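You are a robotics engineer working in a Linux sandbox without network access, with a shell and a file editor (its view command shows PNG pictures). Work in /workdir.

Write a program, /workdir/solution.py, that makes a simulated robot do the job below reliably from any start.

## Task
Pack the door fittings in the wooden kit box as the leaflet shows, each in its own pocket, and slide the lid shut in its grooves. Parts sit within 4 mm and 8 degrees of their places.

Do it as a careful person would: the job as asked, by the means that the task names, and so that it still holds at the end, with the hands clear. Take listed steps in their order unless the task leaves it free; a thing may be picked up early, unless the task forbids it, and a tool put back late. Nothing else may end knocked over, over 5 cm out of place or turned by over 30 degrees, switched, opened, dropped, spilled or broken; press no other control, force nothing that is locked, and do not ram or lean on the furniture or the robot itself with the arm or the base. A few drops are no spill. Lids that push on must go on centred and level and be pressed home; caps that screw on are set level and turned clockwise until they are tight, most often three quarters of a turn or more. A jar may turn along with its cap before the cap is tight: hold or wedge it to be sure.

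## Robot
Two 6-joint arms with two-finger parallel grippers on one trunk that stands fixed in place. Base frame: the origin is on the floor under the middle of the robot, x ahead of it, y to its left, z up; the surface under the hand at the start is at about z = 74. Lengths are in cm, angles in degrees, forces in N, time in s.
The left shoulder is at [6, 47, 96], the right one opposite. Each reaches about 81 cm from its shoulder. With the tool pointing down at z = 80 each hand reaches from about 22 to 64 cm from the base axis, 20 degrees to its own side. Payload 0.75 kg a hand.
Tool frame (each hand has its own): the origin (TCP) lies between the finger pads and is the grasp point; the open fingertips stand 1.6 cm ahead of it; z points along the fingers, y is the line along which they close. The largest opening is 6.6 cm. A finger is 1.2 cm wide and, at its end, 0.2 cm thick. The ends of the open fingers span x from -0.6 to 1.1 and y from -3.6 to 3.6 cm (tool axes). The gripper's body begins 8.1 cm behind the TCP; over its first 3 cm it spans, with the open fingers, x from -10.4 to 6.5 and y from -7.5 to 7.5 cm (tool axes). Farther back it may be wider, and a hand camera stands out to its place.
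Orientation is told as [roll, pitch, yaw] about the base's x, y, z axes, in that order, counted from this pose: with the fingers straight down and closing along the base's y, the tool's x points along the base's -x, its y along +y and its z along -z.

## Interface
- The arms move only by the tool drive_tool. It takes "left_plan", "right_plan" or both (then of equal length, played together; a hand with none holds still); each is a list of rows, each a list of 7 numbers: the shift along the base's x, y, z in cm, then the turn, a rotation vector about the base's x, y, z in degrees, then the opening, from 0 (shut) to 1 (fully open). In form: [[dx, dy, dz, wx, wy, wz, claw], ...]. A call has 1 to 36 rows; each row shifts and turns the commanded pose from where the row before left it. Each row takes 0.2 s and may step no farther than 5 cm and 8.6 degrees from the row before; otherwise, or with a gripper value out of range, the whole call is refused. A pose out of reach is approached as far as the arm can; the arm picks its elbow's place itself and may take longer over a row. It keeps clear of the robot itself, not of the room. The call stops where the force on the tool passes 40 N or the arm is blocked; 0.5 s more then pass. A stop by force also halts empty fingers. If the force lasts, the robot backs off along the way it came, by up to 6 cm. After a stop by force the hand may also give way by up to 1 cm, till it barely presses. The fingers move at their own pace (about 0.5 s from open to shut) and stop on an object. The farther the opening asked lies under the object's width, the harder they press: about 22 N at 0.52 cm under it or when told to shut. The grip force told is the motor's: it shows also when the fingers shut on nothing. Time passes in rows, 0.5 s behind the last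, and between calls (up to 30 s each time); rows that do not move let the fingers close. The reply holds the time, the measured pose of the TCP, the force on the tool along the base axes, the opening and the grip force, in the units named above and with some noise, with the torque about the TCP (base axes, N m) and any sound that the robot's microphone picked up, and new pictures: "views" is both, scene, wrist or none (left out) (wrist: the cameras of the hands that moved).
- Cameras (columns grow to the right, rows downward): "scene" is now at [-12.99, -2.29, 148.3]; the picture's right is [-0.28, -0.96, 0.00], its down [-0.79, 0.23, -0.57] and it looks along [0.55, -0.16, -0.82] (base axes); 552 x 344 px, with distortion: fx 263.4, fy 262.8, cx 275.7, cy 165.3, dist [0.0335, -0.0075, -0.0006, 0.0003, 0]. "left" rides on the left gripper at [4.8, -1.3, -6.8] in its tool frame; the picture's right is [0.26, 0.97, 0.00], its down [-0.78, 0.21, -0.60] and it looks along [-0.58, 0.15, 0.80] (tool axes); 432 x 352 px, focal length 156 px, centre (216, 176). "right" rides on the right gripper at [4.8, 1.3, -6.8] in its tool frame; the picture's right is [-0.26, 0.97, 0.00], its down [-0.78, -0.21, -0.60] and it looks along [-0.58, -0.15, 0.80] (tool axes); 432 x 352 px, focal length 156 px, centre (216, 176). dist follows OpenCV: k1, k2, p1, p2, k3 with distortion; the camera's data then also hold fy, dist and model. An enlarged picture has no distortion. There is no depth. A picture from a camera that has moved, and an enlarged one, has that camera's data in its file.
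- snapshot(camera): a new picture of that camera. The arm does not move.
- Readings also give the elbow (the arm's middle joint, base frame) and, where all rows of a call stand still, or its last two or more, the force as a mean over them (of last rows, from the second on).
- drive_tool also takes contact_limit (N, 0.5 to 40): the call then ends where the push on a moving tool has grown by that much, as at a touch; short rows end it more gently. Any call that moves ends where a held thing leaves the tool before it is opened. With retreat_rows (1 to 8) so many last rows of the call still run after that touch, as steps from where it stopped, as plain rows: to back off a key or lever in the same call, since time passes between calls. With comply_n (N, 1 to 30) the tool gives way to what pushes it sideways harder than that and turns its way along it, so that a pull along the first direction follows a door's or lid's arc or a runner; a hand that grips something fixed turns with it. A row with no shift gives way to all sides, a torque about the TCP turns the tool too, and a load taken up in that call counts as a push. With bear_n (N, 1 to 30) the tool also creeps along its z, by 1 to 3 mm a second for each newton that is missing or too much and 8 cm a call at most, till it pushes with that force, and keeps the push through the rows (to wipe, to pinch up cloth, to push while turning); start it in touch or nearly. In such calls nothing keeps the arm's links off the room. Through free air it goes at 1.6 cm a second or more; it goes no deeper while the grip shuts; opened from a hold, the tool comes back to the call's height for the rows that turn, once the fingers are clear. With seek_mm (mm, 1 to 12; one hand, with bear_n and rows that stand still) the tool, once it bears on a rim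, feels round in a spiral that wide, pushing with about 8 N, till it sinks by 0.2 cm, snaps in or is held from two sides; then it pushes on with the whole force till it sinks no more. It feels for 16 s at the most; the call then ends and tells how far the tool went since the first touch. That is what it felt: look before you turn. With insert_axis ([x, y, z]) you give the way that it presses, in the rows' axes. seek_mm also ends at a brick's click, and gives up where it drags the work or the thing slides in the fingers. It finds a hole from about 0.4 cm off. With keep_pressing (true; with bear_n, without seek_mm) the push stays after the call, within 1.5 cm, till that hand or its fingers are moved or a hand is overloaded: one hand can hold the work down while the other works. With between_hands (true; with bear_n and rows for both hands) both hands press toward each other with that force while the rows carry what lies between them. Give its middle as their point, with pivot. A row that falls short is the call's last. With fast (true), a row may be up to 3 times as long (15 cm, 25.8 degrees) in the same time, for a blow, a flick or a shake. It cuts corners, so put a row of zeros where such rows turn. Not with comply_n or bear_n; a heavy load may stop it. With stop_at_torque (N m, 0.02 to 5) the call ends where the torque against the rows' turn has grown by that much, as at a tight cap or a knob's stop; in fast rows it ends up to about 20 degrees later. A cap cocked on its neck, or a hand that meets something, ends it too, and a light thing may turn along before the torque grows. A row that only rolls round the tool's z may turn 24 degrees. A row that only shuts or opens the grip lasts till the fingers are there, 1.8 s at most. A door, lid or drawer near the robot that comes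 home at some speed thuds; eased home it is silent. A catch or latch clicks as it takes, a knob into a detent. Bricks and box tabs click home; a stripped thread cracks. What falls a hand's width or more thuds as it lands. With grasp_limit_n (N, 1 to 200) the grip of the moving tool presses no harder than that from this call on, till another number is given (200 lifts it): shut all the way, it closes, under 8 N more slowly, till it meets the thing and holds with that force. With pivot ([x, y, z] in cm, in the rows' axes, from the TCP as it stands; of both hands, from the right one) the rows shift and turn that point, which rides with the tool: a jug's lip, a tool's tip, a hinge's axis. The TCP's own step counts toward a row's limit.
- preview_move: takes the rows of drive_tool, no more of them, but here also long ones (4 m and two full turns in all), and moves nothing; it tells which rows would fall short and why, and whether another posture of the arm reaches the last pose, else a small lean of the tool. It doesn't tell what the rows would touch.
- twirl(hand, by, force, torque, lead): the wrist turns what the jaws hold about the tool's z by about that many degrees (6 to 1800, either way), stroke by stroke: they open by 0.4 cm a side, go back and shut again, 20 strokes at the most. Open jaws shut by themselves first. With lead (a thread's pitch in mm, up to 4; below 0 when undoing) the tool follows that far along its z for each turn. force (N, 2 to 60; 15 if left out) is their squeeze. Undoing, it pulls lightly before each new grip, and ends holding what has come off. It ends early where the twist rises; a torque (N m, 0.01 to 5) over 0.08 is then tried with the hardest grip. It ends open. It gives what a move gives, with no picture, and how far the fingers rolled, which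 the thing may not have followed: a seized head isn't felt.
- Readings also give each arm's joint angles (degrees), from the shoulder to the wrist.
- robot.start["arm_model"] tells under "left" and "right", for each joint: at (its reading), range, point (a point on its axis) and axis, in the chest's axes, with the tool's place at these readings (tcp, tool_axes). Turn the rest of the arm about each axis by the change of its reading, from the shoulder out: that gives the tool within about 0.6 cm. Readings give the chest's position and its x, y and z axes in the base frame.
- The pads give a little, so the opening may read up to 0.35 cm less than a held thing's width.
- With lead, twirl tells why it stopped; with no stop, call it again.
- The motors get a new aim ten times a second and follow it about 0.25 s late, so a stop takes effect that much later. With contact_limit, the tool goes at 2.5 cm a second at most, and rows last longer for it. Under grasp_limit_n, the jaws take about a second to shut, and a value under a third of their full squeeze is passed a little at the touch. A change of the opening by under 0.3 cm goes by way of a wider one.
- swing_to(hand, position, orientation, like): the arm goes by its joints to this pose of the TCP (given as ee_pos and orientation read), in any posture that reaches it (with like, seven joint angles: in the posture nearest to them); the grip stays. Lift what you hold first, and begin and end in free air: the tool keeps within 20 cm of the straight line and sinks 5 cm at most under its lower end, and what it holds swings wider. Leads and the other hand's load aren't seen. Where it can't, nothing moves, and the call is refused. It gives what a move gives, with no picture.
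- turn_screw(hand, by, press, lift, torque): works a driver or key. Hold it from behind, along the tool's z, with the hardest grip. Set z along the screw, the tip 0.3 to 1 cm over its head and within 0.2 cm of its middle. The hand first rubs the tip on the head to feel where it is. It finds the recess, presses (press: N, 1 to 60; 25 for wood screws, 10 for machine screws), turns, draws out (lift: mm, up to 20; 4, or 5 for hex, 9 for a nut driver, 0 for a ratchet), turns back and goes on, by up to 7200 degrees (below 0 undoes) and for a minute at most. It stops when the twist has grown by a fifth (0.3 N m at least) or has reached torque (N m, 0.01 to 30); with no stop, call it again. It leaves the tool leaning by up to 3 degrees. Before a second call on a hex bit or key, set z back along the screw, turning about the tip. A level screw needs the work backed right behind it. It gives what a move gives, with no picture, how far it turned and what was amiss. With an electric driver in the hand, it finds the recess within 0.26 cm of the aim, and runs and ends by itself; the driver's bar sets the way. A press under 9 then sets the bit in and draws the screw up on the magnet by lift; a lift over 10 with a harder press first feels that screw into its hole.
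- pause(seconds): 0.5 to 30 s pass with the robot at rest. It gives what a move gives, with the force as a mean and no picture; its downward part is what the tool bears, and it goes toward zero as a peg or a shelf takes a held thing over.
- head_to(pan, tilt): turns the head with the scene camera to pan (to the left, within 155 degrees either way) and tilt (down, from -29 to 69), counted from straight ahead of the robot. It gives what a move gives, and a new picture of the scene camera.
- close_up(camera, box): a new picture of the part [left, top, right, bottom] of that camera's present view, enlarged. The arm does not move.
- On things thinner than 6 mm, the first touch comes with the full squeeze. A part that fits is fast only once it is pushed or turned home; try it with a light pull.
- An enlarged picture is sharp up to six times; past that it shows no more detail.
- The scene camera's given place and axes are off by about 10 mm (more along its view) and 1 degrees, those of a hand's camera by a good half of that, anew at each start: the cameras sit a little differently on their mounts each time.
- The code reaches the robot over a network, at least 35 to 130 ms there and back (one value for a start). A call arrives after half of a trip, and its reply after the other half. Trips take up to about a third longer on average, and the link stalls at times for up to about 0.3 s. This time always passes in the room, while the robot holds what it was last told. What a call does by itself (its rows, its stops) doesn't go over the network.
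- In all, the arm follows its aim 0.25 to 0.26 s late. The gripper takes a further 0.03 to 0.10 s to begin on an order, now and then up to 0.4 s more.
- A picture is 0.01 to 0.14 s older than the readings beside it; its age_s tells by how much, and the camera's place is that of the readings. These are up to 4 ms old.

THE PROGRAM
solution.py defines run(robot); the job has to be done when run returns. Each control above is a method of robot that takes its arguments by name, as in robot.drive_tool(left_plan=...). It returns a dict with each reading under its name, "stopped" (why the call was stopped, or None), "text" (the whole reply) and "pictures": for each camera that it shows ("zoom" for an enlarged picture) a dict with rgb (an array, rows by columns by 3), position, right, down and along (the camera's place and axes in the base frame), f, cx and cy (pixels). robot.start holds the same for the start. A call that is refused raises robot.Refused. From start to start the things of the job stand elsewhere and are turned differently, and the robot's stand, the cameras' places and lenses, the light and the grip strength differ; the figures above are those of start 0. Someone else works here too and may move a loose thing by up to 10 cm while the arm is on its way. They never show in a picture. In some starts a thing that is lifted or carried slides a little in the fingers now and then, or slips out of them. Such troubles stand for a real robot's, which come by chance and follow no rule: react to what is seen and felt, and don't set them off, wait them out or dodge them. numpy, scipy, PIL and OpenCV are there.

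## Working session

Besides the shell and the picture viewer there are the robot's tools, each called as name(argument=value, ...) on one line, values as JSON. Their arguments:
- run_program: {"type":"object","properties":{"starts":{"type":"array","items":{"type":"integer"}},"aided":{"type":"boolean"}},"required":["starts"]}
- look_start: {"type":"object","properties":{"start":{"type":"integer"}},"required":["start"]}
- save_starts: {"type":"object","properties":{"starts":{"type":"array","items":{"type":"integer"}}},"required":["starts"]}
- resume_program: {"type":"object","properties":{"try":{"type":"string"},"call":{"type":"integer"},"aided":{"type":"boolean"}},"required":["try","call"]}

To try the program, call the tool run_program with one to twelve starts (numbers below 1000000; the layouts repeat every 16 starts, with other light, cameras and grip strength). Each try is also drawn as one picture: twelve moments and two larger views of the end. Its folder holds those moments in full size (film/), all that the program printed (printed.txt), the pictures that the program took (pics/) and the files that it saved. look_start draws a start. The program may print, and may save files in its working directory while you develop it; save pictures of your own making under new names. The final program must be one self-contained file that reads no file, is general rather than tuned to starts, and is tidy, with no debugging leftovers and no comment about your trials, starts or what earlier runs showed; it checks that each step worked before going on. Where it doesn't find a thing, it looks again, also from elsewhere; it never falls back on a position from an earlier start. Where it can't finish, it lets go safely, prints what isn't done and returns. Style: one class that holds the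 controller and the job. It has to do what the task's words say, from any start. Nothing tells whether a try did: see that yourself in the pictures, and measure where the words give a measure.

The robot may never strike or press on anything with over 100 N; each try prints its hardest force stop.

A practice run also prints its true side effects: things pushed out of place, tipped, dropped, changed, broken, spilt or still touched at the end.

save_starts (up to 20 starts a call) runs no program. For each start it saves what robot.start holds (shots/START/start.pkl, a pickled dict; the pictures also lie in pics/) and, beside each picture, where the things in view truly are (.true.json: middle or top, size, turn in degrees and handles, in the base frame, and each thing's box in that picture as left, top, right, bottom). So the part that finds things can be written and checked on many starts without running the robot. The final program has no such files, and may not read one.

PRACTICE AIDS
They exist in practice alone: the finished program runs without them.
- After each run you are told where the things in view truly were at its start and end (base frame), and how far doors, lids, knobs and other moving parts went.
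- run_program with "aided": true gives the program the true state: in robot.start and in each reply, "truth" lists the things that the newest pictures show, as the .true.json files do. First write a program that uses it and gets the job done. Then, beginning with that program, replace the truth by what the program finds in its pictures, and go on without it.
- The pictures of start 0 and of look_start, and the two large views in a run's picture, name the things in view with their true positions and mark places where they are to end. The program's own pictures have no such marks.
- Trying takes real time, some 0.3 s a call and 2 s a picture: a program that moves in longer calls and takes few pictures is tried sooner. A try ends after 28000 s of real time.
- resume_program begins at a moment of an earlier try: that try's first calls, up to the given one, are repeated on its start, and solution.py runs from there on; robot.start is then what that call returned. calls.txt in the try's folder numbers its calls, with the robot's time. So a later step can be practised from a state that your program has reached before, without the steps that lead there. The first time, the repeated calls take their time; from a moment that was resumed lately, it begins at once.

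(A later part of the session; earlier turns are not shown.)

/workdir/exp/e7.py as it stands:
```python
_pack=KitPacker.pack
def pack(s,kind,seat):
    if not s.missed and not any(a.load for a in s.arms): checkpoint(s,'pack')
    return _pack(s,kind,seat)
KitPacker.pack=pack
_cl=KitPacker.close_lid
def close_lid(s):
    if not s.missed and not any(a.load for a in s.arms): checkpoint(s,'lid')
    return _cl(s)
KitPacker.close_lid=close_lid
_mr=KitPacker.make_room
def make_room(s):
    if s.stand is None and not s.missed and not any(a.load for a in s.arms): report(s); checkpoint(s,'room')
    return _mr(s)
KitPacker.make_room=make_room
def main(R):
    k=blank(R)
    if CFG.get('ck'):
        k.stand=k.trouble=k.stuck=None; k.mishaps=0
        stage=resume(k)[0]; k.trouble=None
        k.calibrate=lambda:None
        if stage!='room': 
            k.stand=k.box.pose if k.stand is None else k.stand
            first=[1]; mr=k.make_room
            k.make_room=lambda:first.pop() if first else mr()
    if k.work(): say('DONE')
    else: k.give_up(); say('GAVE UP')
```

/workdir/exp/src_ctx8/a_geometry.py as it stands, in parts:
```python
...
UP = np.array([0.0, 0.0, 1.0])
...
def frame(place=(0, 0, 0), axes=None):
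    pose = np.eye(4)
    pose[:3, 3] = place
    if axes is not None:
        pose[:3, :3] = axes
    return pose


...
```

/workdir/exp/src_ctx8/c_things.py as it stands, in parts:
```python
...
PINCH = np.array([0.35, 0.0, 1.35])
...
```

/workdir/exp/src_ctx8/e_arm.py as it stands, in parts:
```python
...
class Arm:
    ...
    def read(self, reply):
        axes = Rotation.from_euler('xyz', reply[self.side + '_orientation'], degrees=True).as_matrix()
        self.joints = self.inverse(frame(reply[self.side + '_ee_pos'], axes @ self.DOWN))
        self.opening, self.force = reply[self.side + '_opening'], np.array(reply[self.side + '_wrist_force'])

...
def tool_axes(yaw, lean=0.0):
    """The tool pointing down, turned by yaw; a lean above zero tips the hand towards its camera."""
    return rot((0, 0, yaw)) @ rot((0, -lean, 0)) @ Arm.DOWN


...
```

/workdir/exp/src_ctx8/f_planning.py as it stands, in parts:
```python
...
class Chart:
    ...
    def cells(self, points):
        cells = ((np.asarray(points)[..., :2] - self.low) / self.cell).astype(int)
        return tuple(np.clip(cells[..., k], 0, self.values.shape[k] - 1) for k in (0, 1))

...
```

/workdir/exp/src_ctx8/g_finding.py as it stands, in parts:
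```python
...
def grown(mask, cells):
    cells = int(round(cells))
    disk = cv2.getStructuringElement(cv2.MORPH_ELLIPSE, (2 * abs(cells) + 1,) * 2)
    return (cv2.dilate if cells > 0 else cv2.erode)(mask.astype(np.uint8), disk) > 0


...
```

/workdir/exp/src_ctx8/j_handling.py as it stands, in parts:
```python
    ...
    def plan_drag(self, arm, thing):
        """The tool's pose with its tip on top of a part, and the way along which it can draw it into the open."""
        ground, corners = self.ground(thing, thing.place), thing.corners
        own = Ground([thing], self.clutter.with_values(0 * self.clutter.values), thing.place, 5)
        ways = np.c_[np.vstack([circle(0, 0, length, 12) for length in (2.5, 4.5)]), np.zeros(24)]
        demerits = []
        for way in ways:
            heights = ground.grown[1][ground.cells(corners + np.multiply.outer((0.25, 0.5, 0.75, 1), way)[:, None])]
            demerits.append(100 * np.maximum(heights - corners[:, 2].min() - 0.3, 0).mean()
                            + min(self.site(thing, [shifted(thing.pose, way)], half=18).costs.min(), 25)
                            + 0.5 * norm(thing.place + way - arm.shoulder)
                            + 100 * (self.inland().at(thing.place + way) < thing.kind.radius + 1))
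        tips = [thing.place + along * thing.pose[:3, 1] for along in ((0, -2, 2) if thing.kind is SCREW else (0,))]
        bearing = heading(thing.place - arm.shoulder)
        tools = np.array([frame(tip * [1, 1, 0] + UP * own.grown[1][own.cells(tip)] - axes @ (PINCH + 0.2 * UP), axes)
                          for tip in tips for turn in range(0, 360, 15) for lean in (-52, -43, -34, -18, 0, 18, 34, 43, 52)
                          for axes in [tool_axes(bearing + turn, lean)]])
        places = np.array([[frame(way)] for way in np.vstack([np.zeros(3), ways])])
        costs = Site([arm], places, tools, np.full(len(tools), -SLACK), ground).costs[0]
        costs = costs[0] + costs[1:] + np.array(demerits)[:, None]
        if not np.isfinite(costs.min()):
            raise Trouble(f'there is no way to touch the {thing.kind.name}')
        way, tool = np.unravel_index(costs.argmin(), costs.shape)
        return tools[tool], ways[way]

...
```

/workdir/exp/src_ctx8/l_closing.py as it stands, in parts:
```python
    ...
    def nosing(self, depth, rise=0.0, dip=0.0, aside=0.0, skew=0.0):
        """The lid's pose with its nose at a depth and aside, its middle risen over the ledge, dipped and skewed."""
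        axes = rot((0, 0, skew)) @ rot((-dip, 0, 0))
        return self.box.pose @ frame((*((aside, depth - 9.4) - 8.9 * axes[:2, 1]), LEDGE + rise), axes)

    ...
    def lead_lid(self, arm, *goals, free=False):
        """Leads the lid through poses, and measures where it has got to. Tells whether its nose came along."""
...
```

```bash
cd /workdir && python3 - <<'E'
exec(open('/workdir/tools/ed.py').read())
import re
s=open('src/j_handling.py').read()
s=s.replace("""        tools = np.array([frame(tip * [1, 1, 0] + UP * own.grown[1][own.cells(tip)] - axes @ (PINCH + 0.2 * UP), axes)
                          for tip in tips for turn in range(0, 360, 15) for lean in (-52, -43, -34, -18, 0, 18, 34, 43, 52)
                          for axes in [tool_axes(bearing + turn, lean)]])
""","""        postures = [tool_axes(bearing + turn, lean) for turn in range(0, 360, 15)
                    for lean in (-52, -43, -34, -18, 0, 18, 34, 43, 52)]
        tools = np.array([frame(tip * [1, 1, 0] + UP * own.grown[1][own.cells(tip)] - axes @ (PINCH + 0.2 * UP), axes)
                          for tip in tips for axes in postures])
""")
open('src/j_handling.py','w').write(s)
E
cat src/k_job.py src/l_closing.py src/z_run.py; sed -n 110,128p src/j_handling.py
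```

```text
    # ------------------------------------------------------------ making room

    def gaps(self, area):
        """How far each thing on the table, but the box, lies outside an area."""
        hull = cv2.convexHull(area[:, :2].astype(np.float32))
        return {thing: -max(cv2.pointPolygonTest(hull, corner, True) for corner in thing.corners[:, :2].tolist())
                for thing in self.things if thing.kind is not BOX and thing.seat is None}

    def station(self, x, best_y, movable=()):
        """Where the box should stand at a distance from the robot, and the ground that it sweeps on its way."""
        box, stations = self.box, []
        for y in box.place[1] + np.arange(-20.0, 14.1):
            goal = flat(x, y, TABLE_Z, 90 * np.sign(yaw_of(box.pose)))
            swept = np.vstack([carry(pose, block(-15, 15, -9.4, 9.4, 0, 1)) for pose in (box.pose, goal)])
            cost = (y - best_y) ** 2 / 16
            for thing, room in self.gaps(swept).items():
                if thing.kind.small:
                    cost += np.clip(2 - room, 0, 1.5) + 3 * (room < 0.6)
                elif thing not in movable:
                    cost += np.clip(2 - room, 0, 1.5) + 100 * (room < -0.5)
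            stations.append((cost, goal, swept))
        return min(stations, key=lambda station: station[0])[1:]

    def packing_station(self):
        """The station at which both arms reach into the box."""
        xs = np.arange(10, 60, 0.25)
        x = xs[self.inland().at(np.c_[xs, 0 * xs + self.box.place[1]]) > 8.5][0]
        return self.station(max(x, 35.0), -2 * np.sign(yaw_of(self.box.pose)), [self.lid])

    def lid_spot(self, barred):
        """The pose in which the lid lies safely on the table, outside an area and with few parts in its way."""
        parts = [thing for thing in self.things if thing.kind.small and thing.seat is None]
        room, inland = self.elbow_room(parts + [self.lid], [barred]), self.inland()
        board = np.stack(np.meshgrid(np.linspace(-14.4, 14.4, 21), np.linspace(-8.9, 8.9, 13), 0), -1).reshape(-1, 3)
        middles = np.stack(np.meshgrid(np.arange(26, 48, 0.5), np.arange(-70, -15, 0.5), TABLE_Z), -1).reshape(-1, 3)
        middles, spots = middles[inland.at(middles) > 5], []
        for yaw in range(-180, 0, 6):
            axes = rot((0, 0, yaw))
            gaps = room.at(middles[:, None] + board @ axes.T).min(1)
            costs = (1.5 * np.maximum(2 - gaps, 0) + 100 * (gaps < 0.8) + abs(yaw + 90) / 90
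                     + 0.7 * np.maximum(8 - inland.at(middles), 0))
            for part in parts:
                gaps = norm(np.maximum(np.abs((part.place - middles) @ axes)[:, :2] - (14.45, 8.9), 0))
                costs += np.clip(part.kind.radius + 2.5 - gaps, 0, 1.7) + 2 * (gaps < part.kind.radius + 0.8)
            spots.append((costs.min(), flat(*middles[costs.argmin()], yaw)))
        return min(spots, key=lambda spot: spot[0])[1]

    def shift_box(self, goal):
        """Slides the box over the table by its nearer wall, aiming a little beyond the goal since the arm gives."""
        for attempt in range(5):
            miss = gap(goal, self.box.pose)
            if (np.abs(miss[[0, 1, 5]]) < (1.5, 2.5, 3.5 + 1.5 * attempt)).all():
                return
            give = np.array([0.5, 0.5, 0, 0, 0, 5 if norm(miss[:2]) < 4 else 0])
            beyond = nudged(goal, np.clip(miss, -give, give))
            arm = self.take(self.box, self.site(self.box, [goal], half=32)).arm
            self.follow(arm, self.line(arm, shifted(beyond @ inv(arm.held), 0.1 * UP), 1.5), free=False)
            self.let_go(arm, look=True)
            self.move_box(self.box.pose)
            self.find_box(arm, self.look(arm), 3)
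        raise Trouble('the box does not come along')

    def make_room(self):
        """Moves the parts that are in the way, sets the lid aside and draws the box within reach of both arms."""
        for _ in range(10):
            station, swept = self.packing_station()
            aside = self.gaps(swept)[self.lid] > 0.3
            spot = self.lid.pose if aside else self.lid_spot(swept)
            areas = [swept, carry(spot, LID.shape.corners)]
            blockers = [thing for area in areas[:2 - aside] for thing, room in self.gaps(area).items()
                        if thing.kind.small and room < 0.6]
            if blockers:
                self.move_aside(blockers[0], areas)
            elif not aside:
                move = self.take(self.lid, self.site(self.lid, [spot], half=32))
                self.set_down(move.arm, move.goal)
            else:
                self.shift_box(station)
                self.stand = station
                return self.survey()
        raise Trouble('there is no room to draw the box near')

    # ------------------------------------------------------------ packing

    def find_box(self, arm, wide, doubt=1.0):
        """The box as a hand's camera sees it."""
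        seen = self.sight(arm, self.box, wide, doubt)
        self.move_box(seen)
        return seen

    def aim_at(self, arm, seat, doubt=0.3):
        """Looks at the box and the load. Returns the tool's pose for the part seated, and the height to let go at."""
        thing, wide = arm.load, self.look(arm)
        seen = self.find_box(arm, wide, doubt)
        self.check_grip(arm, wide)
        lifts = (0.0, 0.15, 0.3, 0.45)
        site = self.site(thing, [shifted(self.box.pose @ seat, lift * UP) for lift in lifts], arm, half=16)
        usable = np.flatnonzero(np.isfinite(site.costs[0, :, 0]))
        if not len(usable):
            raise Trouble(f'the {thing.kind.name} lies badly in the fingers')
        lift = lifts[usable[0]]
        return seen @ inv(self.box.pose) @ shifted(site.pose(0, usable[0], 0), -lift * UP) @ inv(arm.held), lift

    def hover(self, arm, tool, height):
        """Brings the tool down to a height over a pose, and takes a picture."""
        low = shifted(tool, UP * height)
        start = shifted(arm.pose, UP * max(low[2, 3] + 0.7 - arm.pose[2, 3], 0))
        above = arm.raised(shifted(low, UP * (start[2, 3] - low[2, 3])), 0)
        legs = [self.line(arm, start, 1.5)] if start[2, 3] > arm.pose[2, 3] else []
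        self.follow(arm, np.vstack(legs + [self.line(arm, above, 2.0, start), self.line(arm, low, 1.2, above)]),
                    look=True)

    def sink(self, arm, tool, rim, lowest):
        """Lowers the load from just over the rim, in steps so short that it never presses hard. Tells if it got in."""
        over = shifted(tool, UP * (rim + 0.15))
        path = [self.line(arm, over, 0.8), self.line(arm, shifted(over, -0.45 * UP), 0.6, over)]
        self.follow(arm, np.vstack(path), free=False)
        before, height = rim + 0.04, arm.pose[2, 3] - tool[2, 3]
        if arm.load.kind is SCREW:
            self.shove(arm, -0.55 * UP)
            self.rub_in(arm)
            return arm.pose[2, 3] - tool[2, 3] < lowest + 0.3
        while before - height > 0.12 and height > lowest + 0.15:
            self.shove(arm, -UP * min(0.35 if height > rim - 0.25 else 0.6, height - lowest + 0.12))
            before, height = height, arm.pose[2, 3] - tool[2, 3]
        return height < min(lowest + 0.3, rim - 0.4)

    def rub_in(self, arm):
        """Slides a screw to and fro in its slot with a light push, so that its head drops into the pocket."""
        along = unit((arm.pose @ arm.held)[:3, 1] * [1, 1, 0])
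        poses = [arm.pose] + [shifted(arm.pose, way * along - 0.35 * UP) for way in (-0.35, 0.35, -0.05)]
        self.follow(arm, np.vstack([self.line(arm, b, 0.4, a) for a, b in zip(poses, poses[1:])]), free=False)

    @staticmethod
    def sits(kind, pose, seat, lift=0.0):
        """Whether a part at a pose in the box is down in its pocket."""
        top, due = (carry(each, kind.shape.corners)[:, 2].max() for each in (pose, seat))
        return top < due + lift + 0.4 and norm(pose[:2, 3] - seat[:2, 3]) < 0.4

    def insert(self, arm, seat, goal):
        """Lowers the load into its pocket. Where it lands on the rim, it is lifted and aimed anew."""
        thing = arm.load
        rim = FOAM_TOP - carry(seat, thing.kind.shape.corners)[:, 2].min()
        self.travel(arm, self.aloft(arm, goal @ inv(arm.held)), look=True)
        tool, lift = self.aim_at(arm, seat, 1.0)
        belief = Chart((-0.3, -0.3), (0.3, 0.3), 0.02, 0)
        spots = belief.spots()
        belief.values = 1 / (1 + (norm(spots) / 0.12) ** 2) ** 2
        for _ in range(6 if thing.kind is SCREW else 14):
            chances = ndimage.gaussian_filter(belief.values, 4)
            offset = np.r_[spots[np.unravel_index(chances.argmax(), chances.shape)], 0]
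            self.hover(arm, shifted(tool, offset), rim + 0.35)
            tool, lift = self.aim_at(arm, seat)
            if self.sink(arm, shifted(tool, offset), rim, lift):
                wide = self.look(arm)
                seen = self.find_box(arm, wide, 0.6)
                self.check_grip(arm, wide)
                if self.sits(thing.kind, inv(seen) @ thing.pose, seat, lift):
                    return
                self.hover(arm, arm.pose, rim + 0.8)
                tool, lift = self.aim_at(arm, seat)
            else:
                landed = (arm.pose @ arm.held)[:2, 3] - (tool @ arm.held)[:2, 3]
                belief.values *= 1 - 0.7 * np.exp(-(norm(spots - landed) / 0.07) ** 2)
        raise Trouble(f'the {thing.kind.name} does not find its pocket')

    def inspect(self, arm, thing, seat, wide, seen):
        """Measures how a part lies in the box, and takes note of whether it is in its seat."""
        kind, correction, guess = thing.kind, seen @ inv(self.box.pose), seen @ seat
        view = self.look_closer(arm, wide, guess[:3, 3], 2.2 if kind is SCREW else 3)
        free = np.r_[np.ones(3), np.arange(3) != kind.axis] + 0.01
        spreads = [spread_about(guess, guess, free * sizes)
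                   for sizes in ((0.06, 0.06, 0.08, 1, 1, 1), (0.3, 0.3, 0.6, 12, 12, 4))]
        fit = self.match(view, kind, guess, spreads, self.backdrop(arm, thing, correction), lead=0.2)
        thing.seat, thing.pose = None, inv(correction) @ fit.pose
        if fit.share < 0.42:
            self.miss(thing, thing.place)
            raise Trouble(f'the {kind.name} is not in its pocket')
        if self.sits(kind, inv(seen) @ fit.pose, seat):
            thing.seat, thing.pose = seat, self.box.pose @ seat

    def astray(self):
        """The parts that lie in the box but not in their pockets."""
        return [thing for thing in self.things if thing.kind.small and thing.seat is None
                and (np.abs(carry(inv(self.box.pose), thing.place)[:2]) < (14.5, 9)).all()]

    def next_part(self, kind, end):
        """The part of a kind to be packed next: one that lies astray in the box, or else the handiest."""
        if not any(thing.kind is kind and thing.seat is None for thing in self.things):
            self.search(kind)
        loose = [thing for thing in self.things if thing.kind is kind and thing.seat is None]
        if not loose:
            raise Trouble(f'a {kind.name} is not to be found')
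        astray = [thing for thing in self.astray() if thing.kind is kind]
        return min(astray or loose, key=lambda thing: self.plan(thing, end).cost)

    def pack(self, kind, seat):
        """Puts one part in its pocket."""
        for _ in range(8):
            if any(thing.seat is seat for thing in self.things):
                return
            if (np.abs(gap(self.stand, self.box.pose)[[0, 1, 5]]) > (2.5, 4, 8)).any():
                self.make_room()
            for thing in self.astray():
                if thing.kind is not kind:
                    self.move_aside(thing)
            end = self.site(Thing(kind, seat), [self.box.pose @ seat], fussy=2.0)
            thing = self.next_part(kind, end)
            end = self.site(thing, [self.box.pose @ seat], fussy=2.0 + 3 * thing.snags)
            stages = self.stages(thing) if self.plan(thing, end).cost > 1.5 * Move.REGRIP else ()
            move = self.take(thing, end, stages)
            arm = move.arm
            if move.final:
                self.insert(arm, seat, move.goal)
                self.let_go(arm, look=True)
                wide = self.look(arm)
                self.inspect(arm, thing, seat, wide, self.find_box(arm, wide, 0.5))
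            else:
                self.set_down(arm, move.goal)
        raise Trouble(f'the {kind.name} does not go into its pocket')

    def check_packing(self):
        """Looks into the box from the head, and with a hand's camera at each part that does not seem to be seated."""
        for arm in self.arms:
            self.park(arm)
        view = self.watch(self.box.corners)
        self.measure(view, self.box, (0.7, 0.7, 0.01, 0.01, 0.01, 1.5))
        self.move_box(self.box.pose)
        for thing in [thing for thing in self.things if thing.seat is not None]:
            fit = Fit([view], thing.kind.shape, thing.pose, (0.07, 0.07, 0.07, 0.5, 0.5, 0.5), self.surroundings(thing))
            if fit.share < 0.55 or not self.sits(thing.kind, inv(self.box.pose) @ fit.pose, thing.seat):
                move = self.plan(thing, self.site(thing, [thing.pose]))
                self.park(self.other(move.arm))
                self.travel(move.arm, self.aloft(move.arm, move.start @ move.grip), opening=6.6, look=True)
                wide = self.look(move.arm)
                self.inspect(move.arm, thing, thing.seat, wide, self.find_box(move.arm, wide, 0.5))

    def empty_seats(self):
        return [(kind, seat) for kind, seat in SEATS if not any(thing.seat is seat for thing in self.things)]

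    # ------------------------------------------------------------ closing

    def lid_in_box(self):
        """The lid's pose in the box."""
        local = inv(self.box.pose) @ self.lid.pose
        return local if local[0, 0] > 0 else local @ LID.turns[1]

    def nose(self):
        """Where the middle of the lid's nose is: aside of, behind and above the middle of the ledge's front edge."""
        return carry(self.lid_in_box(), (0, 8.9, 0)) - (0, -9.4, LEDGE)

    def nosing(self, depth, rise=0.0, dip=0.0, aside=0.0, skew=0.0):
        """The lid's pose with its nose at a depth and aside, its middle risen over the ledge, dipped and skewed."""
        axes = rot((0, 0, skew)) @ rot((-dip, 0, 0))
        return self.box.pose @ frame((*((aside, depth - 9.4) - 8.9 * axes[:2, 1]), LEDGE + rise), axes)

    def watch_lid(self):
        """Measures the lid and the box in one view of the scene camera."""
        lid = self.lid
        if lid.seat is not None:
            lid.pose = self.nosing(self.nose()[1])
        view = self.watch(np.vstack([self.box.corners, lid.corners]))
        tilt = 0.3 if lid.seat is None else 0.01
        self.measure(view, lid, (0.4, 0.4, 0.02, tilt, tilt, 0.6))
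        self.measure(view, self.box, (0.8, 0.5, 0.01, 0.01, 0.01, 1.2))
        if lid.seat is not None:
            lid.seat = self.lid_in_box()
        self.move_box(self.box.pose)

    def lead_lid(self, arm, *goals, free=False):
        """Leads the lid through poses, and measures where it has got to. Tells whether its nose came along."""
        held = inv(self.box.pose @ self.lid_in_box()) @ arm.pose
        tools = [arm.pose] + [goal @ held for goal in goals]
        depth = carry(inv(self.box.pose) @ goals[-1], (0, 8.9, 0))[1] + 9.4
        self.follow(arm, np.vstack([self.line(arm, b, 1.2, a) for a, b in zip(tools, tools[1:])]), free=free)
        self.lid.pose = arm.pose @ arm.held
        self.watch_lid()
        return self.nose()[1] > depth - 0.5

    def thread_lid(self, arm):
        """Takes the lid's nose over the ledge, one corner first, lowers it there and leads it into the grooves."""
        for side, rise in ((1, 0.55), (-1, 0.55), (1, 0.8), (-1, 0.3), (1, 0.3), (-1, 0.8)):
            self.check_grip(arm, self.look(arm))
            self.watch_lid()
            self.lead_lid(arm, self.nosing(-1.5, rise, 0, -0.35 * side, 4 * side), free=True)
            over = self.lead_lid(arm, self.nosing(-1.2, rise, 0, -0.35 * side, 4 * side),
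                                 self.nosing(0.4, rise, 0, -0.35 * side, 4 * side),
                                 self.nosing(0.4, rise, 0, 0.5 * side, 4 * side), self.nosing(1.7, rise, 0, 0.3 * side))
            if over and self.lead_lid(arm, self.nosing(1.7, 0.3, 4), self.nosing(3.4, 0.3, 4), self.nosing(4.8, 0.1, 1)):
                aside, _, height = self.nose()
                if abs(aside) < 0.4 and height < 0.45:
                    self.lid.seat = self.lid_in_box()
                    return
            self.lead_lid(arm, self.nosing(min(self.nose()[1], 1.7), max(self.nose()[2], 0.2)), self.nosing(-1.5, rise))
        raise Trouble('the lid does not find its grooves')

    def close_lid(self):
        """Pushes the box away till the lid has room to go in, and slides the lid shut."""
        for _ in range(4):
            lid = self.lid
            if lid.seat is None:
                self.shift_box(self.station(49 if yaw_of(self.box.pose) < 0 else self.box.place[0], -9)[0])
            else:
                with self.or_missing(lid):
                    self.watch_lid()
                if self.nose()[1] > LID_HOME - 0.3 and abs(self.nose()[0]) < 0.4:
                    return
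            end = self.site(lid, [self.nosing(-1.5, 0.9)] * (lid.seat is None) + [self.nosing(LID_HOME)], half=32)
            end.costs = end.costs.sum(1, keepdims=True)
            move = self.take(lid, end)
            arm = move.arm
            if lid.seat is None:
                self.travel(arm, move.goal @ inv(arm.held), look=True)
                self.thread_lid(arm)
            else:
                self.watch_lid()
            for depth in (11, LID_HOME + 0.25):
                if self.nose()[1] < depth and not self.lead_lid(arm, self.nosing(depth)) and depth < LID_HOME:
                    raise Trouble('the lid sticks in its grooves')
            self.let_go(arm)
            self.park(arm)
        raise Trouble('the lid does not shut')

    # ------------------------------------------------------------ the job

    def work(self):
        """Does the job. Tells whether it is done."""
        if self.persist(self.calibrate) and self.persist(self.make_room):
            for _ in range(3):
                for kind, seat in self.empty_seats():
                    self.persist(self.pack, kind, seat)
                if self.persist(self.check_packing) and not self.empty_seats():
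                    return self.persist(self.close_lid)
        return False

    def give_up(self):
        """Lets go of everything, takes the hands clear and tells what is not done."""
        for arm in self.arms:
            for step in (self.free_hand, self.park):
                with contextlib.suppress(Trouble, self.robot.Refused):
                    step(arm)
        kinds = [kind for kind, _ in self.empty_seats()]
        lacking = ', '.join(f'{kinds.count(kind)} x {kind.name}' for kind in dict.fromkeys(kinds)) or 'nothing'
        print(f'Not done: the lid is not shut. Still to be packed: {lacking}. Last trouble: {self.trouble}.')


def run(robot):
    packer = KitPacker(robot)
    if packer.work():
        print('Done: all fittings are in their pockets and the lid is shut.')
    else:
        packer.give_up()
            move.cost += abs(skew) / 3
            if skew == 0 or move.cost < best.cost:
                best = move
            if best.cost < 20:
                break
        return best

    # ------------------------------------------------------------ handling

    def rested(self, kind, seen):
        """The pose of a thing as it must lie on the table, from one seen with a camera's small errors."""
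        for rest in kind.rests:
            for up in (rest @ kind.turns)[:, 2, :3]:
                upright = seen[:3, :3] @ up
                if angle_between(upright, UP) < 3 and abs(seen[2, 3] - TABLE_Z - rest[2, 3]) < 0.45:
                    return frame((*seen[:2, 3], TABLE_Z + rest[2, 3]),
                                 rot(np.degrees(np.cross(upright, UP))) @ seen[:3, :3])
        return seen
```

```bash
cd /workdir && python3 - <<'E'
s=open('src/l_closing.py').read()
s=s.replace("""            if over and self.lead_lid(arm, self.nosing(1.7, 0.3, 4), self.nosing(3.4, 0.3, 4), self.nosing(4.8, 0.1, 1)):
""","""            inward = self.nosing(1.7, 0.3, 4), self.nosing(3.4, 0.3, 4), self.nosing(4.8, 0.1, 1)
            if over and self.lead_lid(arm, *inward):
""")
open('src/l_closing.py','w').write(s)
E
python3 tools/build.py exp/dev.py exp/e7.py && awk 'length>120{print FILENAME": "FNR}' src/*.py
```

```text
2462 lines
```

run_program(starts=[0,12,13,15,24,22,25,21], aided=true)

```text
start 0: the program ran to its end; ended at 805 s after 384 calls; force stops 0; side effects: none; picture: runs/029_start0/film.png
truly, at the start (base frame, cm): wooden kit box middle [59.1, -4.6, 77.4], turned -87.0 degrees; sliding lid middle [36.0, -5.3, 75.2], turned -91.0 degrees; wall spacer middle [29.4, 29.0, 75.9], turned -141.0 degrees; wall spacer middle [34.7, 28.0, 75.9], turned -63.0 degrees; wall spacer middle [28.2, 12.9, 75.9], turned 19.0 degrees; wall spacer middle [40.1, 25.1, 75.9], turned -42.0 degrees; coach screw middle [54.6, 25.0, 75.2], turned 173.0 degrees; coach screw middle [43.0, 16.6, 74.6], turned 124.0 degrees; coach screw middle [57.6, 32.1, 74.6], turned -91.0 degrees; coach screw middle [60.5, 13.4, 74.6], turned 89.0 degrees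; track stop middle [40.0, -32.8, 75.8], turned -47.0 degrees; track stop middle [32.8, -35.4, 75.8], turned -106.0 degrees; anti-jump disc middle [56.2, -25.3, 74.9], turned 16.0 degrees; anti-jump disc middle [58.2, -35.0, 74.9], turned -40.0 degrees; floor guide middle [70.1, -43.5, 75.7], turned -75.0 degrees; wax pot middle [66.6, -24.4, 76.3], turned 95.0 degrees
truly, at the end (base frame, cm): wooden kit box middle [48.6, -8.5, 77.4], turned -90.0 degrees; sliding lid middle [48.2, -8.5, 80.8], turned -90.0 degrees; wall spacer middle [54.0, -6.4, 76.5], turned 147.0 degrees; wall spacer middle [54.1, -1.7, 76.5], turned -103.0 degrees; wall spacer middle [54.1, 2.7, 76.5], turned 177.0 degrees; coach screw middle [45.0, -5.1, 76.0], turned -90.0 degrees; coach screw middle [44.9, 0.5, 76.0], turned -90.0 degrees; coach screw middle [44.8, 3.4, 76.0], turned -90.0 degrees; coach screw middle [45.0, -2.3, 76.0], turned -90.0 degrees; track stop middle [48.8, -18.4, 76.4], turned 90.0 degrees; track stop middle [48.7, -11.2, 76.4], turned -90.0 degrees; anti-jump disc middle [43.3, -9.6, 76.1], turned 16.0 degrees; anti-jump disc middle [43.4, -14.7, 76.1], turned -36.0 degrees; floor guide middle [43.5, -19.7, 76.3], turned -89.0 degrees; wax pot middle [53.9, -18.5, 76.9], turned 73.0 degrees

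start 12: the program ran to its end; ended at 855 s after 404 calls; force stops 0; side effects: none; picture: runs/029_start12/film.png
truly, at the start (base frame, cm): wooden kit box middle [59.5, -11.7, 77.4], turned -83.0 degrees; sliding lid middle [36.9, -10.7, 75.2], turned -91.0 degrees; wall spacer middle [35.2, 16.1, 75.9], turned 121.0 degrees; wall spacer middle [30.9, 9.8, 75.9], turned 144.0 degrees; wall spacer middle [47.3, 22.8, 75.9], turned 111.0 degrees; wall spacer middle [41.3, 8.7, 75.9], turned 110.0 degrees; coach screw middle [38.6, 23.6, 74.6], turned 89.0 degrees; coach screw middle [42.6, 15.1, 74.6], turned 70.0 degrees; coach screw middle [67.3, 12.3, 74.6], turned -48.0 degrees; coach screw middle [46.0, 27.8, 74.6], turned -88.0 degrees; track stop middle [55.8, -34.9, 75.8], turned -31.0 degrees; track stop middle [63.6, -40.8, 75.8], turned -102.0 degrees; anti-jump disc middle [49.3, -42.9, 74.9], turned 127.0 degrees; anti-jump disc middle [31.5, -31.3, 74.9], turned -99.0 degrees; floor guide middle [37.5, -47.1, 75.7], turned 168.0 degrees; wax pot middle [41.3, -40.8, 76.3], turned 0.0 degrees
truly, at the end (base frame, cm): wooden kit box middle [48.2, -8.1, 77.4], turned -90.0 degrees; sliding lid middle [47.8, -8.0, 80.8], turned -90.0 degrees; wall spacer middle [53.7, -6.0, 76.5], turned 73.0 degrees; wall spacer middle [53.6, -1.5, 76.5], turned 51.0 degrees; wall spacer middle [53.7, -10.7, 76.5], turned 153.0 degrees; track stop middle [48.5, -10.7, 76.4], turned -90.0 degrees; track stop middle [48.4, -18.0, 76.4], turned 91.0 degrees; floor guide middle [43.0, -19.5, 76.3], turned 90.0 degrees; wax pot middle [53.5, -18.0, 76.9], turned 68.0 degrees

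start 13: the program ran to its end; ended at 1235 s after 611 calls; force stops 0; side effects: none; picture: runs/029_start13/film.png
truly, at the start (base frame, cm): wooden kit box middle [54.8, 6.8, 77.4], turned -95.0 degrees; sliding lid middle [32.5, 5.1, 75.2], turned -87.0 degrees; wall spacer middle [26.7, 24.8, 75.9], turned -16.0 degrees; wall spacer middle [26.7, 33.0, 75.9], turned -55.0 degrees; wall spacer middle [32.6, 26.5, 75.9], turned -110.0 degrees; wall spacer middle [26.8, 39.0, 75.9], turned -61.0 degrees; coach screw middle [48.2, 42.6, 76.0], turned -90.0 degrees; coach screw middle [37.5, 38.3, 74.6], turned -87.0 degrees; coach screw middle [55.8, 36.5, 74.6], turned 160.0 degrees; coach screw middle [42.6, 29.7, 74.6], turned -126.0 degrees; track stop middle [41.7, -28.8, 75.8], turned -48.0 degrees; track stop middle [50.1, -14.1, 75.8], turned -121.0 degrees; anti-jump disc middle [29.6, -28.0, 74.9], turned 158.0 degrees; anti-jump disc middle [70.1, -19.8, 74.9], turned -106.0 degrees; floor guide middle [41.2, -17.7, 75.7], turned 92.0 degrees; wax pot middle [28.0, -19.4, 76.3], turned 145.0 degrees
truly, at the end (base frame, cm): wooden kit box middle [35.0, 4.6, 77.4], turned -89.0 degrees; sliding lid middle [27.5, -25.9, 75.2], turned 89.0 degrees; wall spacer middle [40.4, 6.6, 76.5], turned 4.0 degrees; wall spacer middle [40.3, 15.8, 76.5], turned 163.0 degrees; wall spacer middle [40.5, 11.2, 76.5], turned -139.0 degrees; wall spacer middle [40.5, 2.1, 76.5], turned -162.0 degrees; coach screw middle [31.3, 10.7, 76.0], turned -89.0 degrees; coach screw middle [31.3, 16.3, 76.0], turned -89.0 degrees; coach screw middle [31.4, 13.5, 76.0], turned -89.0 degrees; coach screw middle [31.4, 7.9, 76.0], turned -89.0 degrees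; track stop middle [35.3, 1.9, 76.4], turned -89.0 degrees; track stop middle [35.4, -5.3, 76.4], turned 91.0 degrees; anti-jump disc middle [29.7, 3.3, 76.1], turned 166.0 degrees; anti-jump disc middle [70.1, -19.8, 74.9], turned -106.0 degrees; floor guide middle [30.0, -6.9, 76.3], turned 91.0 degrees; wax pot middle [40.4, -5.4, 76.9], turned -156.0 degrees
Not done: the lid is not shut. Still to be packed: 1 x anti-jump disc. Last trouble: None.

start 15: the program ran to its end; ended at 1056 s after 514 calls; force stops 1, the hardest at 40 N; side effects: none; picture: runs/029_start15/film.png
truly, at the start (base frame, cm): wooden kit box middle [59.7, -4.5, 77.4], turned -94.0 degrees; sliding lid middle [37.7, -6.3, 75.2], turned -90.0 degrees; wall spacer middle [43.2, 21.2, 75.9], turned -55.0 degrees; wall spacer middle [43.3, 13.7, 75.9], turned 1.0 degrees; wall spacer middle [32.5, 27.2, 75.9], turned 36.0 degrees; wall spacer middle [36.8, 20.8, 75.9], turned -116.0 degrees; coach screw middle [55.3, 28.1, 76.0], turned -94.0 degrees; coach screw middle [62.9, 14.4, 74.6], turned -79.0 degrees; coach screw middle [44.4, 30.7, 74.6], turned 72.0 degrees; coach screw middle [63.2, 23.4, 74.6], turned 171.0 degrees; track stop middle [63.8, -43.1, 75.8], turned 149.0 degrees; track stop middle [54.7, -32.0, 75.8], turned -165.0 degrees; anti-jump disc middle [32.2, -28.0, 74.9], turned 1.0 degrees; anti-jump disc middle [45.3, -43.1, 74.9], turned 132.0 degrees; floor guide middle [50.7, -25.1, 75.7], turned 45.0 degrees; wax pot middle [69.2, -37.0, 76.3], turned -81.0 degrees
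truly, at the end (base frame, cm): wooden kit box middle [48.5, -8.8, 77.4], turned -89.0 degrees; sliding lid middle [48.1, -8.7, 80.8], turned -89.0 degrees; wall spacer middle [53.9, -6.7, 76.5], turned -68.0 degrees; wall spacer middle [54.0, -11.3, 76.5], turned 54.0 degrees; wall spacer middle [53.9, 2.5, 76.5], turned -104.0 degrees; coach screw middle [44.7, 3.0, 76.0], turned -89.0 degrees; coach screw middle [44.9, -2.6, 76.0], turned -89.0 degrees; coach screw middle [44.7, 0.2, 76.0], turned -90.0 degrees; coach screw middle [44.9, -5.4, 76.0], turned -89.0 degrees; track stop middle [48.8, -18.6, 76.4], turned 90.0 degrees; track stop middle [48.8, -11.5, 76.4], turned -89.0 degrees; anti-jump disc middle [43.3, -10.1, 76.1], turned 3.0 degrees; anti-jump disc middle [43.4, -15.1, 76.1], turned 137.0 degrees; floor guide middle [43.5, -20.1, 76.3], turned 91.0 degrees; wax pot middle [54.0, -18.7, 76.9], turned -151.0 degrees

start 24: the program ran to its end; ended at 762 s after 369 calls; force stops 0; side effects: none; picture: runs/029_start24/film.png
truly, at the start (base frame, cm): wooden kit box middle [59.0, -6.5, 77.4], turned -85.0 degrees; sliding lid middle [37.2, -4.0, 75.2], turned -91.0 degrees; wall spacer middle [33.6, 16.6, 75.9], turned -40.0 degrees; wall spacer middle [71.1, 20.9, 75.9], turned 149.0 degrees; wall spacer middle [45.4, 18.4, 75.9], turned -1.0 degrees; wall spacer middle [39.9, 19.2, 75.9], turned -46.0 degrees; coach screw middle [29.1, 19.5, 74.6], turned 1.0 degrees; coach screw middle [64.7, 16.9, 74.6], turned 28.0 degrees; coach screw middle [46.3, 29.2, 74.6], turned 166.0 degrees; coach screw middle [33.0, 28.5, 74.6], turned -168.0 degrees; track stop middle [31.0, -23.4, 75.8], turned 19.0 degrees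; track stop middle [69.3, -44.9, 75.8], turned 50.0 degrees; anti-jump disc middle [43.7, -28.5, 74.9], turned -30.0 degrees; anti-jump disc middle [46.2, -34.8, 74.9], turned 140.0 degrees; floor guide middle [64.1, -28.5, 75.7], turned -45.0 degrees; wax pot middle [28.9, -38.3, 76.3], turned 108.0 degrees
truly, at the end (base frame, cm): wooden kit box middle [48.0, -9.0, 77.4], turned -89.0 degrees; sliding lid middle [47.6, -9.0, 80.8], turned -89.0 degrees; wall spacer middle [53.4, -6.9, 76.5], turned -125.0 degrees; wall spacer middle [53.6, -11.6, 76.5], turned -175.0 degrees; wall spacer middle [53.4, -2.3, 76.5], turned -27.0 degrees; wall spacer middle [53.2, 2.3, 76.5], turned 173.0 degrees; track stop middle [48.2, -11.7, 76.4], turned -89.0 degrees; wax pot middle [53.4, -18.9, 76.9], turned 180.0 degrees

start 22: the program ran to its end; ended at 802 s after 392 calls; force stops 0; side effects: none; picture: runs/029_start22/film.png
truly, at the start (base frame, cm): wooden kit box middle [54.5, -0.3, 77.4], turned -93.0 degrees; sliding lid middle [32.6, -4.1, 75.2], turned -95.0 degrees; wall spacer middle [32.5, 36.4, 75.9], turned -34.0 degrees; wall spacer middle [36.0, 27.3, 75.9], turned 162.0 degrees; wall spacer middle [40.2, 19.2, 75.9], turned -92.0 degrees; wall spacer middle [32.7, 21.5, 75.9], turned -146.0 degrees; coach screw middle [27.5, 21.1, 74.6], turned 174.0 degrees; coach screw middle [58.6, 29.8, 74.6], turned -85.0 degrees; coach screw middle [51.6, 35.2, 74.6], turned 90.0 degrees; coach screw middle [57.8, 22.9, 74.6], turned 150.0 degrees; track stop middle [58.7, -20.7, 75.8], turned 113.0 degrees; track stop middle [52.5, -38.5, 75.8], turned -114.0 degrees; anti-jump disc middle [37.0, -36.3, 74.9], turned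 -81.0 degrees; anti-jump disc middle [26.1, -34.1, 74.9], turned -26.0 degrees; floor guide middle [41.1, -29.4, 75.7], turned -84.0 degrees; wax pot middle [60.3, -33.5, 76.3], turned -171.0 degrees
truly, at the end (base frame, cm): wooden kit box middle [31.8, -1.2, 77.4], turned -98.0 degrees; sliding lid middle [27.1, -36.1, 75.2], turned 89.0 degrees; wall spacer middle [32.5, 36.4, 75.9], turned -34.0 degrees; wall spacer middle [36.0, 27.3, 75.9], turned 162.0 degrees; wall spacer middle [40.2, 19.2, 75.9], turned -92.0 degrees; wall spacer middle [32.7, 21.5, 75.9], turned -146.0 degrees; coach screw middle [29.6, 8.3, 76.0], turned 65.0 degrees; coach screw middle [29.1, 5.4, 76.0], turned -98.0 degrees; coach screw middle [51.6, 35.2, 74.6], turned 90.0 degrees; coach screw middle [30.0, 11.0, 76.0], turned -98.0 degrees; track stop middle [58.7, -20.7, 75.8], turned 113.0 degrees; track stop middle [52.5, -38.5, 75.8], turned -114.0 degrees; anti-jump disc middle [50.0, -47.1, 74.9], turned -82.0 degrees; anti-jump disc middle [47.9, -32.2, 74.9], turned -48.0 degrees; floor guide middle [43.4, -22.3, 75.7], turned 180.0 degrees; wax pot middle [60.3, -33.5, 76.3], turned -171.0 degrees
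Not done: the lid is not shut. Still to be packed: 1 x coach screw, 1 x floor guide, 2 x anti-jump disc, 2 x track stop, 1 x wax pot, 4 x wall spacer. Last trouble: there is no way to touch the coach screw.

start 25: the program ran to its end; ended at 825 s after 421 calls; force stops 0; side effects: none; picture: runs/029_start25/film.png
truly, at the start (base frame, cm): wooden kit box middle [58.2, 7.2, 77.4], turned -92.0 degrees; sliding lid middle [36.7, 5.4, 75.2], turned -90.0 degrees; wall spacer middle [30.9, 37.7, 75.9], turned 80.0 degrees; wall spacer middle [32.4, 31.0, 75.9], turned -169.0 degrees; wall spacer middle [64.1, 25.8, 75.9], turned -176.0 degrees; wall spacer middle [44.1, 37.8, 75.9], turned -133.0 degrees; coach screw middle [53.0, 40.0, 76.0], turned -92.0 degrees; coach screw middle [60.0, 38.9, 74.6], turned -171.0 degrees; coach screw middle [42.2, 25.7, 74.6], turned -44.0 degrees; coach screw middle [63.1, 31.2, 74.6], turned 79.0 degrees; track stop middle [72.9, -17.4, 75.8], turned -11.0 degrees; track stop middle [45.0, -19.6, 75.8], turned -51.0 degrees; anti-jump disc middle [55.3, -12.2, 74.9], turned -39.0 degrees; anti-jump disc middle [61.0, -31.5, 74.9], turned 88.0 degrees; floor guide middle [56.8, -22.0, 75.7], turned 39.0 degrees; wax pot middle [44.5, -32.0, 76.3], turned -101.0 degrees
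truly, at the end (base frame, cm): wooden kit box middle [47.9, -1.6, 77.4], turned -87.0 degrees; sliding lid middle [47.5, -1.5, 80.8], turned -87.0 degrees; wall spacer middle [52.8, 9.8, 76.5], turned -57.0 degrees; wall spacer middle [53.3, 0.8, 76.5], turned 169.0 degrees; wall spacer middle [53.5, -3.9, 76.5], turned 174.0 degrees; wall spacer middle [53.0, 5.4, 76.5], turned -158.0 degrees; coach screw middle [43.7, 10.1, 76.0], turned -87.0 degrees; coach screw middle [44.1, 1.7, 76.0], turned -87.0 degrees; coach screw middle [43.9, 4.5, 76.0], turned -87.0 degrees; track stop middle [48.6, -11.5, 76.4], turned 93.0 degrees; track stop middle [48.2, -4.3, 76.4], turned -87.0 degrees; anti-jump disc middle [42.9, -8.2, 76.1], turned 97.0 degrees; anti-jump disc middle [42.6, -3.1, 76.1], turned 112.0 degrees; floor guide middle [43.3, -13.1, 76.3], turned -87.0 degrees; wax pot middle [53.7, -11.2, 76.9], turned -39.0 degrees

start 21: the program ran to its end; ended at 908 s after 441 calls; force stops 0; side effects: none; picture: runs/029_start21/film.png
truly, at the start (base frame, cm): wooden kit box middle [60.8, -4.8, 77.4], turned -89.0 degrees; sliding lid middle [36.1, -5.8, 75.2], turned -90.0 degrees; wall spacer middle [34.7, 22.0, 75.9], turned -60.0 degrees; wall spacer middle [35.0, 14.2, 75.9], turned -79.0 degrees; wall spacer middle [29.8, 13.8, 75.9], turned -129.0 degrees; wall spacer middle [39.5, 28.0, 75.9], turned 141.0 degrees; coach screw middle [62.1, 27.7, 74.6], turned -160.0 degrees; coach screw middle [32.1, 29.9, 74.6], turned 103.0 degrees; coach screw middle [57.6, 16.7, 74.6], turned 141.0 degrees; coach screw middle [39.4, 19.3, 74.6], turned 0.0 degrees; track stop middle [40.3, -27.3, 75.8], turned 11.0 degrees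; track stop middle [70.5, -31.9, 75.8], turned 34.0 degrees; anti-jump disc middle [54.7, -24.8, 74.9], turned -60.0 degrees; anti-jump disc middle [69.3, -47.5, 74.9], turned 97.0 degrees; floor guide middle [31.4, -35.2, 75.7], turned 4.0 degrees; wax pot middle [59.3, -37.8, 76.3], turned -177.0 degrees
truly, at the end (base frame, cm): wooden kit box middle [48.3, -8.5, 77.4], turned -90.0 degrees; sliding lid middle [47.9, -8.4, 80.8], turned -90.0 degrees; wall spacer middle [53.8, -6.5, 76.5], turned -107.0 degrees; wall spacer middle [53.9, -11.2, 76.5], turned 155.0 degrees; wall spacer middle [53.9, -1.9, 76.5], turned 104.0 degrees; coach screw middle [44.6, 3.3, 76.0], turned -90.0 degrees; coach screw middle [44.6, -2.4, 76.0], turned -90.0 degrees; coach screw middle [44.7, -5.1, 76.0], turned -90.0 degrees; coach screw middle [44.7, 0.5, 76.0], turned -90.0 degrees; track stop middle [48.6, -11.2, 76.4], turned -90.0 degrees; track stop middle [48.6, -18.3, 76.4], turned 90.0 degrees; anti-jump disc middle [43.0, -9.8, 76.1], turned -59.0 degrees; floor guide middle [43.1, -19.8, 76.3], turned 90.0 degrees; wax pot middle [53.6, -18.5, 76.9], turned -101.0 degrees
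```

```bash
cd /workdir; cat tools/sum.py; python3 tools/sum.py 029_start13 | cut -c1-200 | tail -70
```

```text
import sys,glob,re,collections
for d in sorted(sum((glob.glob(f'/workdir/runs/{a}*') for a in sys.argv[1:]),[])):
    L=open(d+'/out.txt').read().splitlines()
    sinks=[l for l in L if '  sink' in l]; miss=collections.Counter(l.split()[3] for l in sinks if l.split()[4]=='False')
    print('==',d.split('/')[-1],L[-1],'DONE' if any('DONE' in l for l in L) else 'NOT DONE','grips',sum('  grip' in l for l in L),'landings missed',dict(miss))
    n=0
    for l in L:
        if re.search('TROUBLE|STOP|check_packing|Error|lid_spot|seated False',l):
            n+=1
            if n<14: print('  ',l[:170])
    if n>=14: print('   ...',n)
== 029_start13 [611 1235] END real 1611 cpu 202 MB 390 NOT DONE grips 18 landings missed {'disc': 1, 'stop': 2}
   [33 102]   lid_spot [ 27.5 -25.5] -90 inland 6.2 room 0.0
   [43 147]   lid_spot [ 27.5 -25.5] -90 inland 6.2 room 1.2
   [53 167]   lid_spot [ 27.5 -25.5] -90 inland 6.2 room 1.5
   [191 419] TROUBLE the anti-jump disc is not where it was in ['pack', 'take', 'examine', 'sight']
   [203 443] TROUBLE the anti-jump disc is not where it was in ['pack', 'take', 'examine', 'sight']
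   [215 468] TROUBLE the anti-jump disc is not where it was in ['pack', 'take', 'examine', 'sight']
   [227 493] TROUBLE the anti-jump disc is not where it was in ['pack', 'take', 'examine', 'sight']
   [239 517] TROUBLE the anti-jump disc is not where it was in ['pack', 'take', 'examine', 'sight']
   [251 542] TROUBLE the anti-jump disc is not where it was in ['pack', 'take', 'examine', 'sight']
   [263 568] TROUBLE the anti-jump disc is not where it was in ['pack', 'take', 'examine', 'sight']
   [275 593] TROUBLE the anti-jump disc is not where it was in ['pack', 'take', 'examine', 'sight']
   [415 821]   check_packing empty 1 TRUE-OFF ['anti-jump disc [-5.08 -0.02 -0.03] tilt 0']
   [418 833] TROUBLE the anti-jump disc is not where it was in ['pack', 'take', 'examine', 'sight']
   ... 30
```

```bash
cd /workdir && python3 tools/sum.py 029_start22 | cut -c1-200 | tail -70
```

```text
== 029_start22 [392 802] END real 1148 cpu 190 MB 366 NOT DONE grips 9 landings missed {'guide': 1}
   [32 98]   lid_spot [ 28. -36.] -90 inland 6.2 room 1.2
   [41 140]   lid_spot [ 28. -36.] -90 inland 6.2 room 1.2
   [50 160]   lid_spot [ 28. -36.] -90 inland 6.2 room 2.0
   [94 263]   STOP stopped in row 14 (left hand): the held thing left the tool; the commanded pose is now the measured one
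   [94 263] TROUBLE stopped in row 14 (left hand): the held thing left the tool; the commanded pose is now the measured one in ['pack', 'insert', 'travel', 'follow']
   [104 282] TROUBLE the coach screw is not where it was in ['take', 'examine', 'sight_neighbours', 'sight']
   [137 341] TROUBLE there is no way to grip the coach screw in ['persist', 'pack', 'pack', 'take']
   [141 349] TROUBLE there is no way to touch the coach screw in ['g', 'drag', 'g', 'plan_drag']
   [149 358] TROUBLE there is no way to grip the coach screw in ['persist', 'pack', 'pack', 'take']
   [153 368] TROUBLE there is no way to touch the coach screw in ['g', 'drag', 'g', 'plan_drag']
   [161 376] TROUBLE there is no way to grip the coach screw in ['persist', 'pack', 'pack', 'take']
   [165 387] TROUBLE there is no way to touch the coach screw in ['g', 'drag', 'g', 'plan_drag']
   [173 394] TROUBLE there is no way to grip the coach screw in ['persist', 'pack', 'pack', 'take']
   ... 45
```

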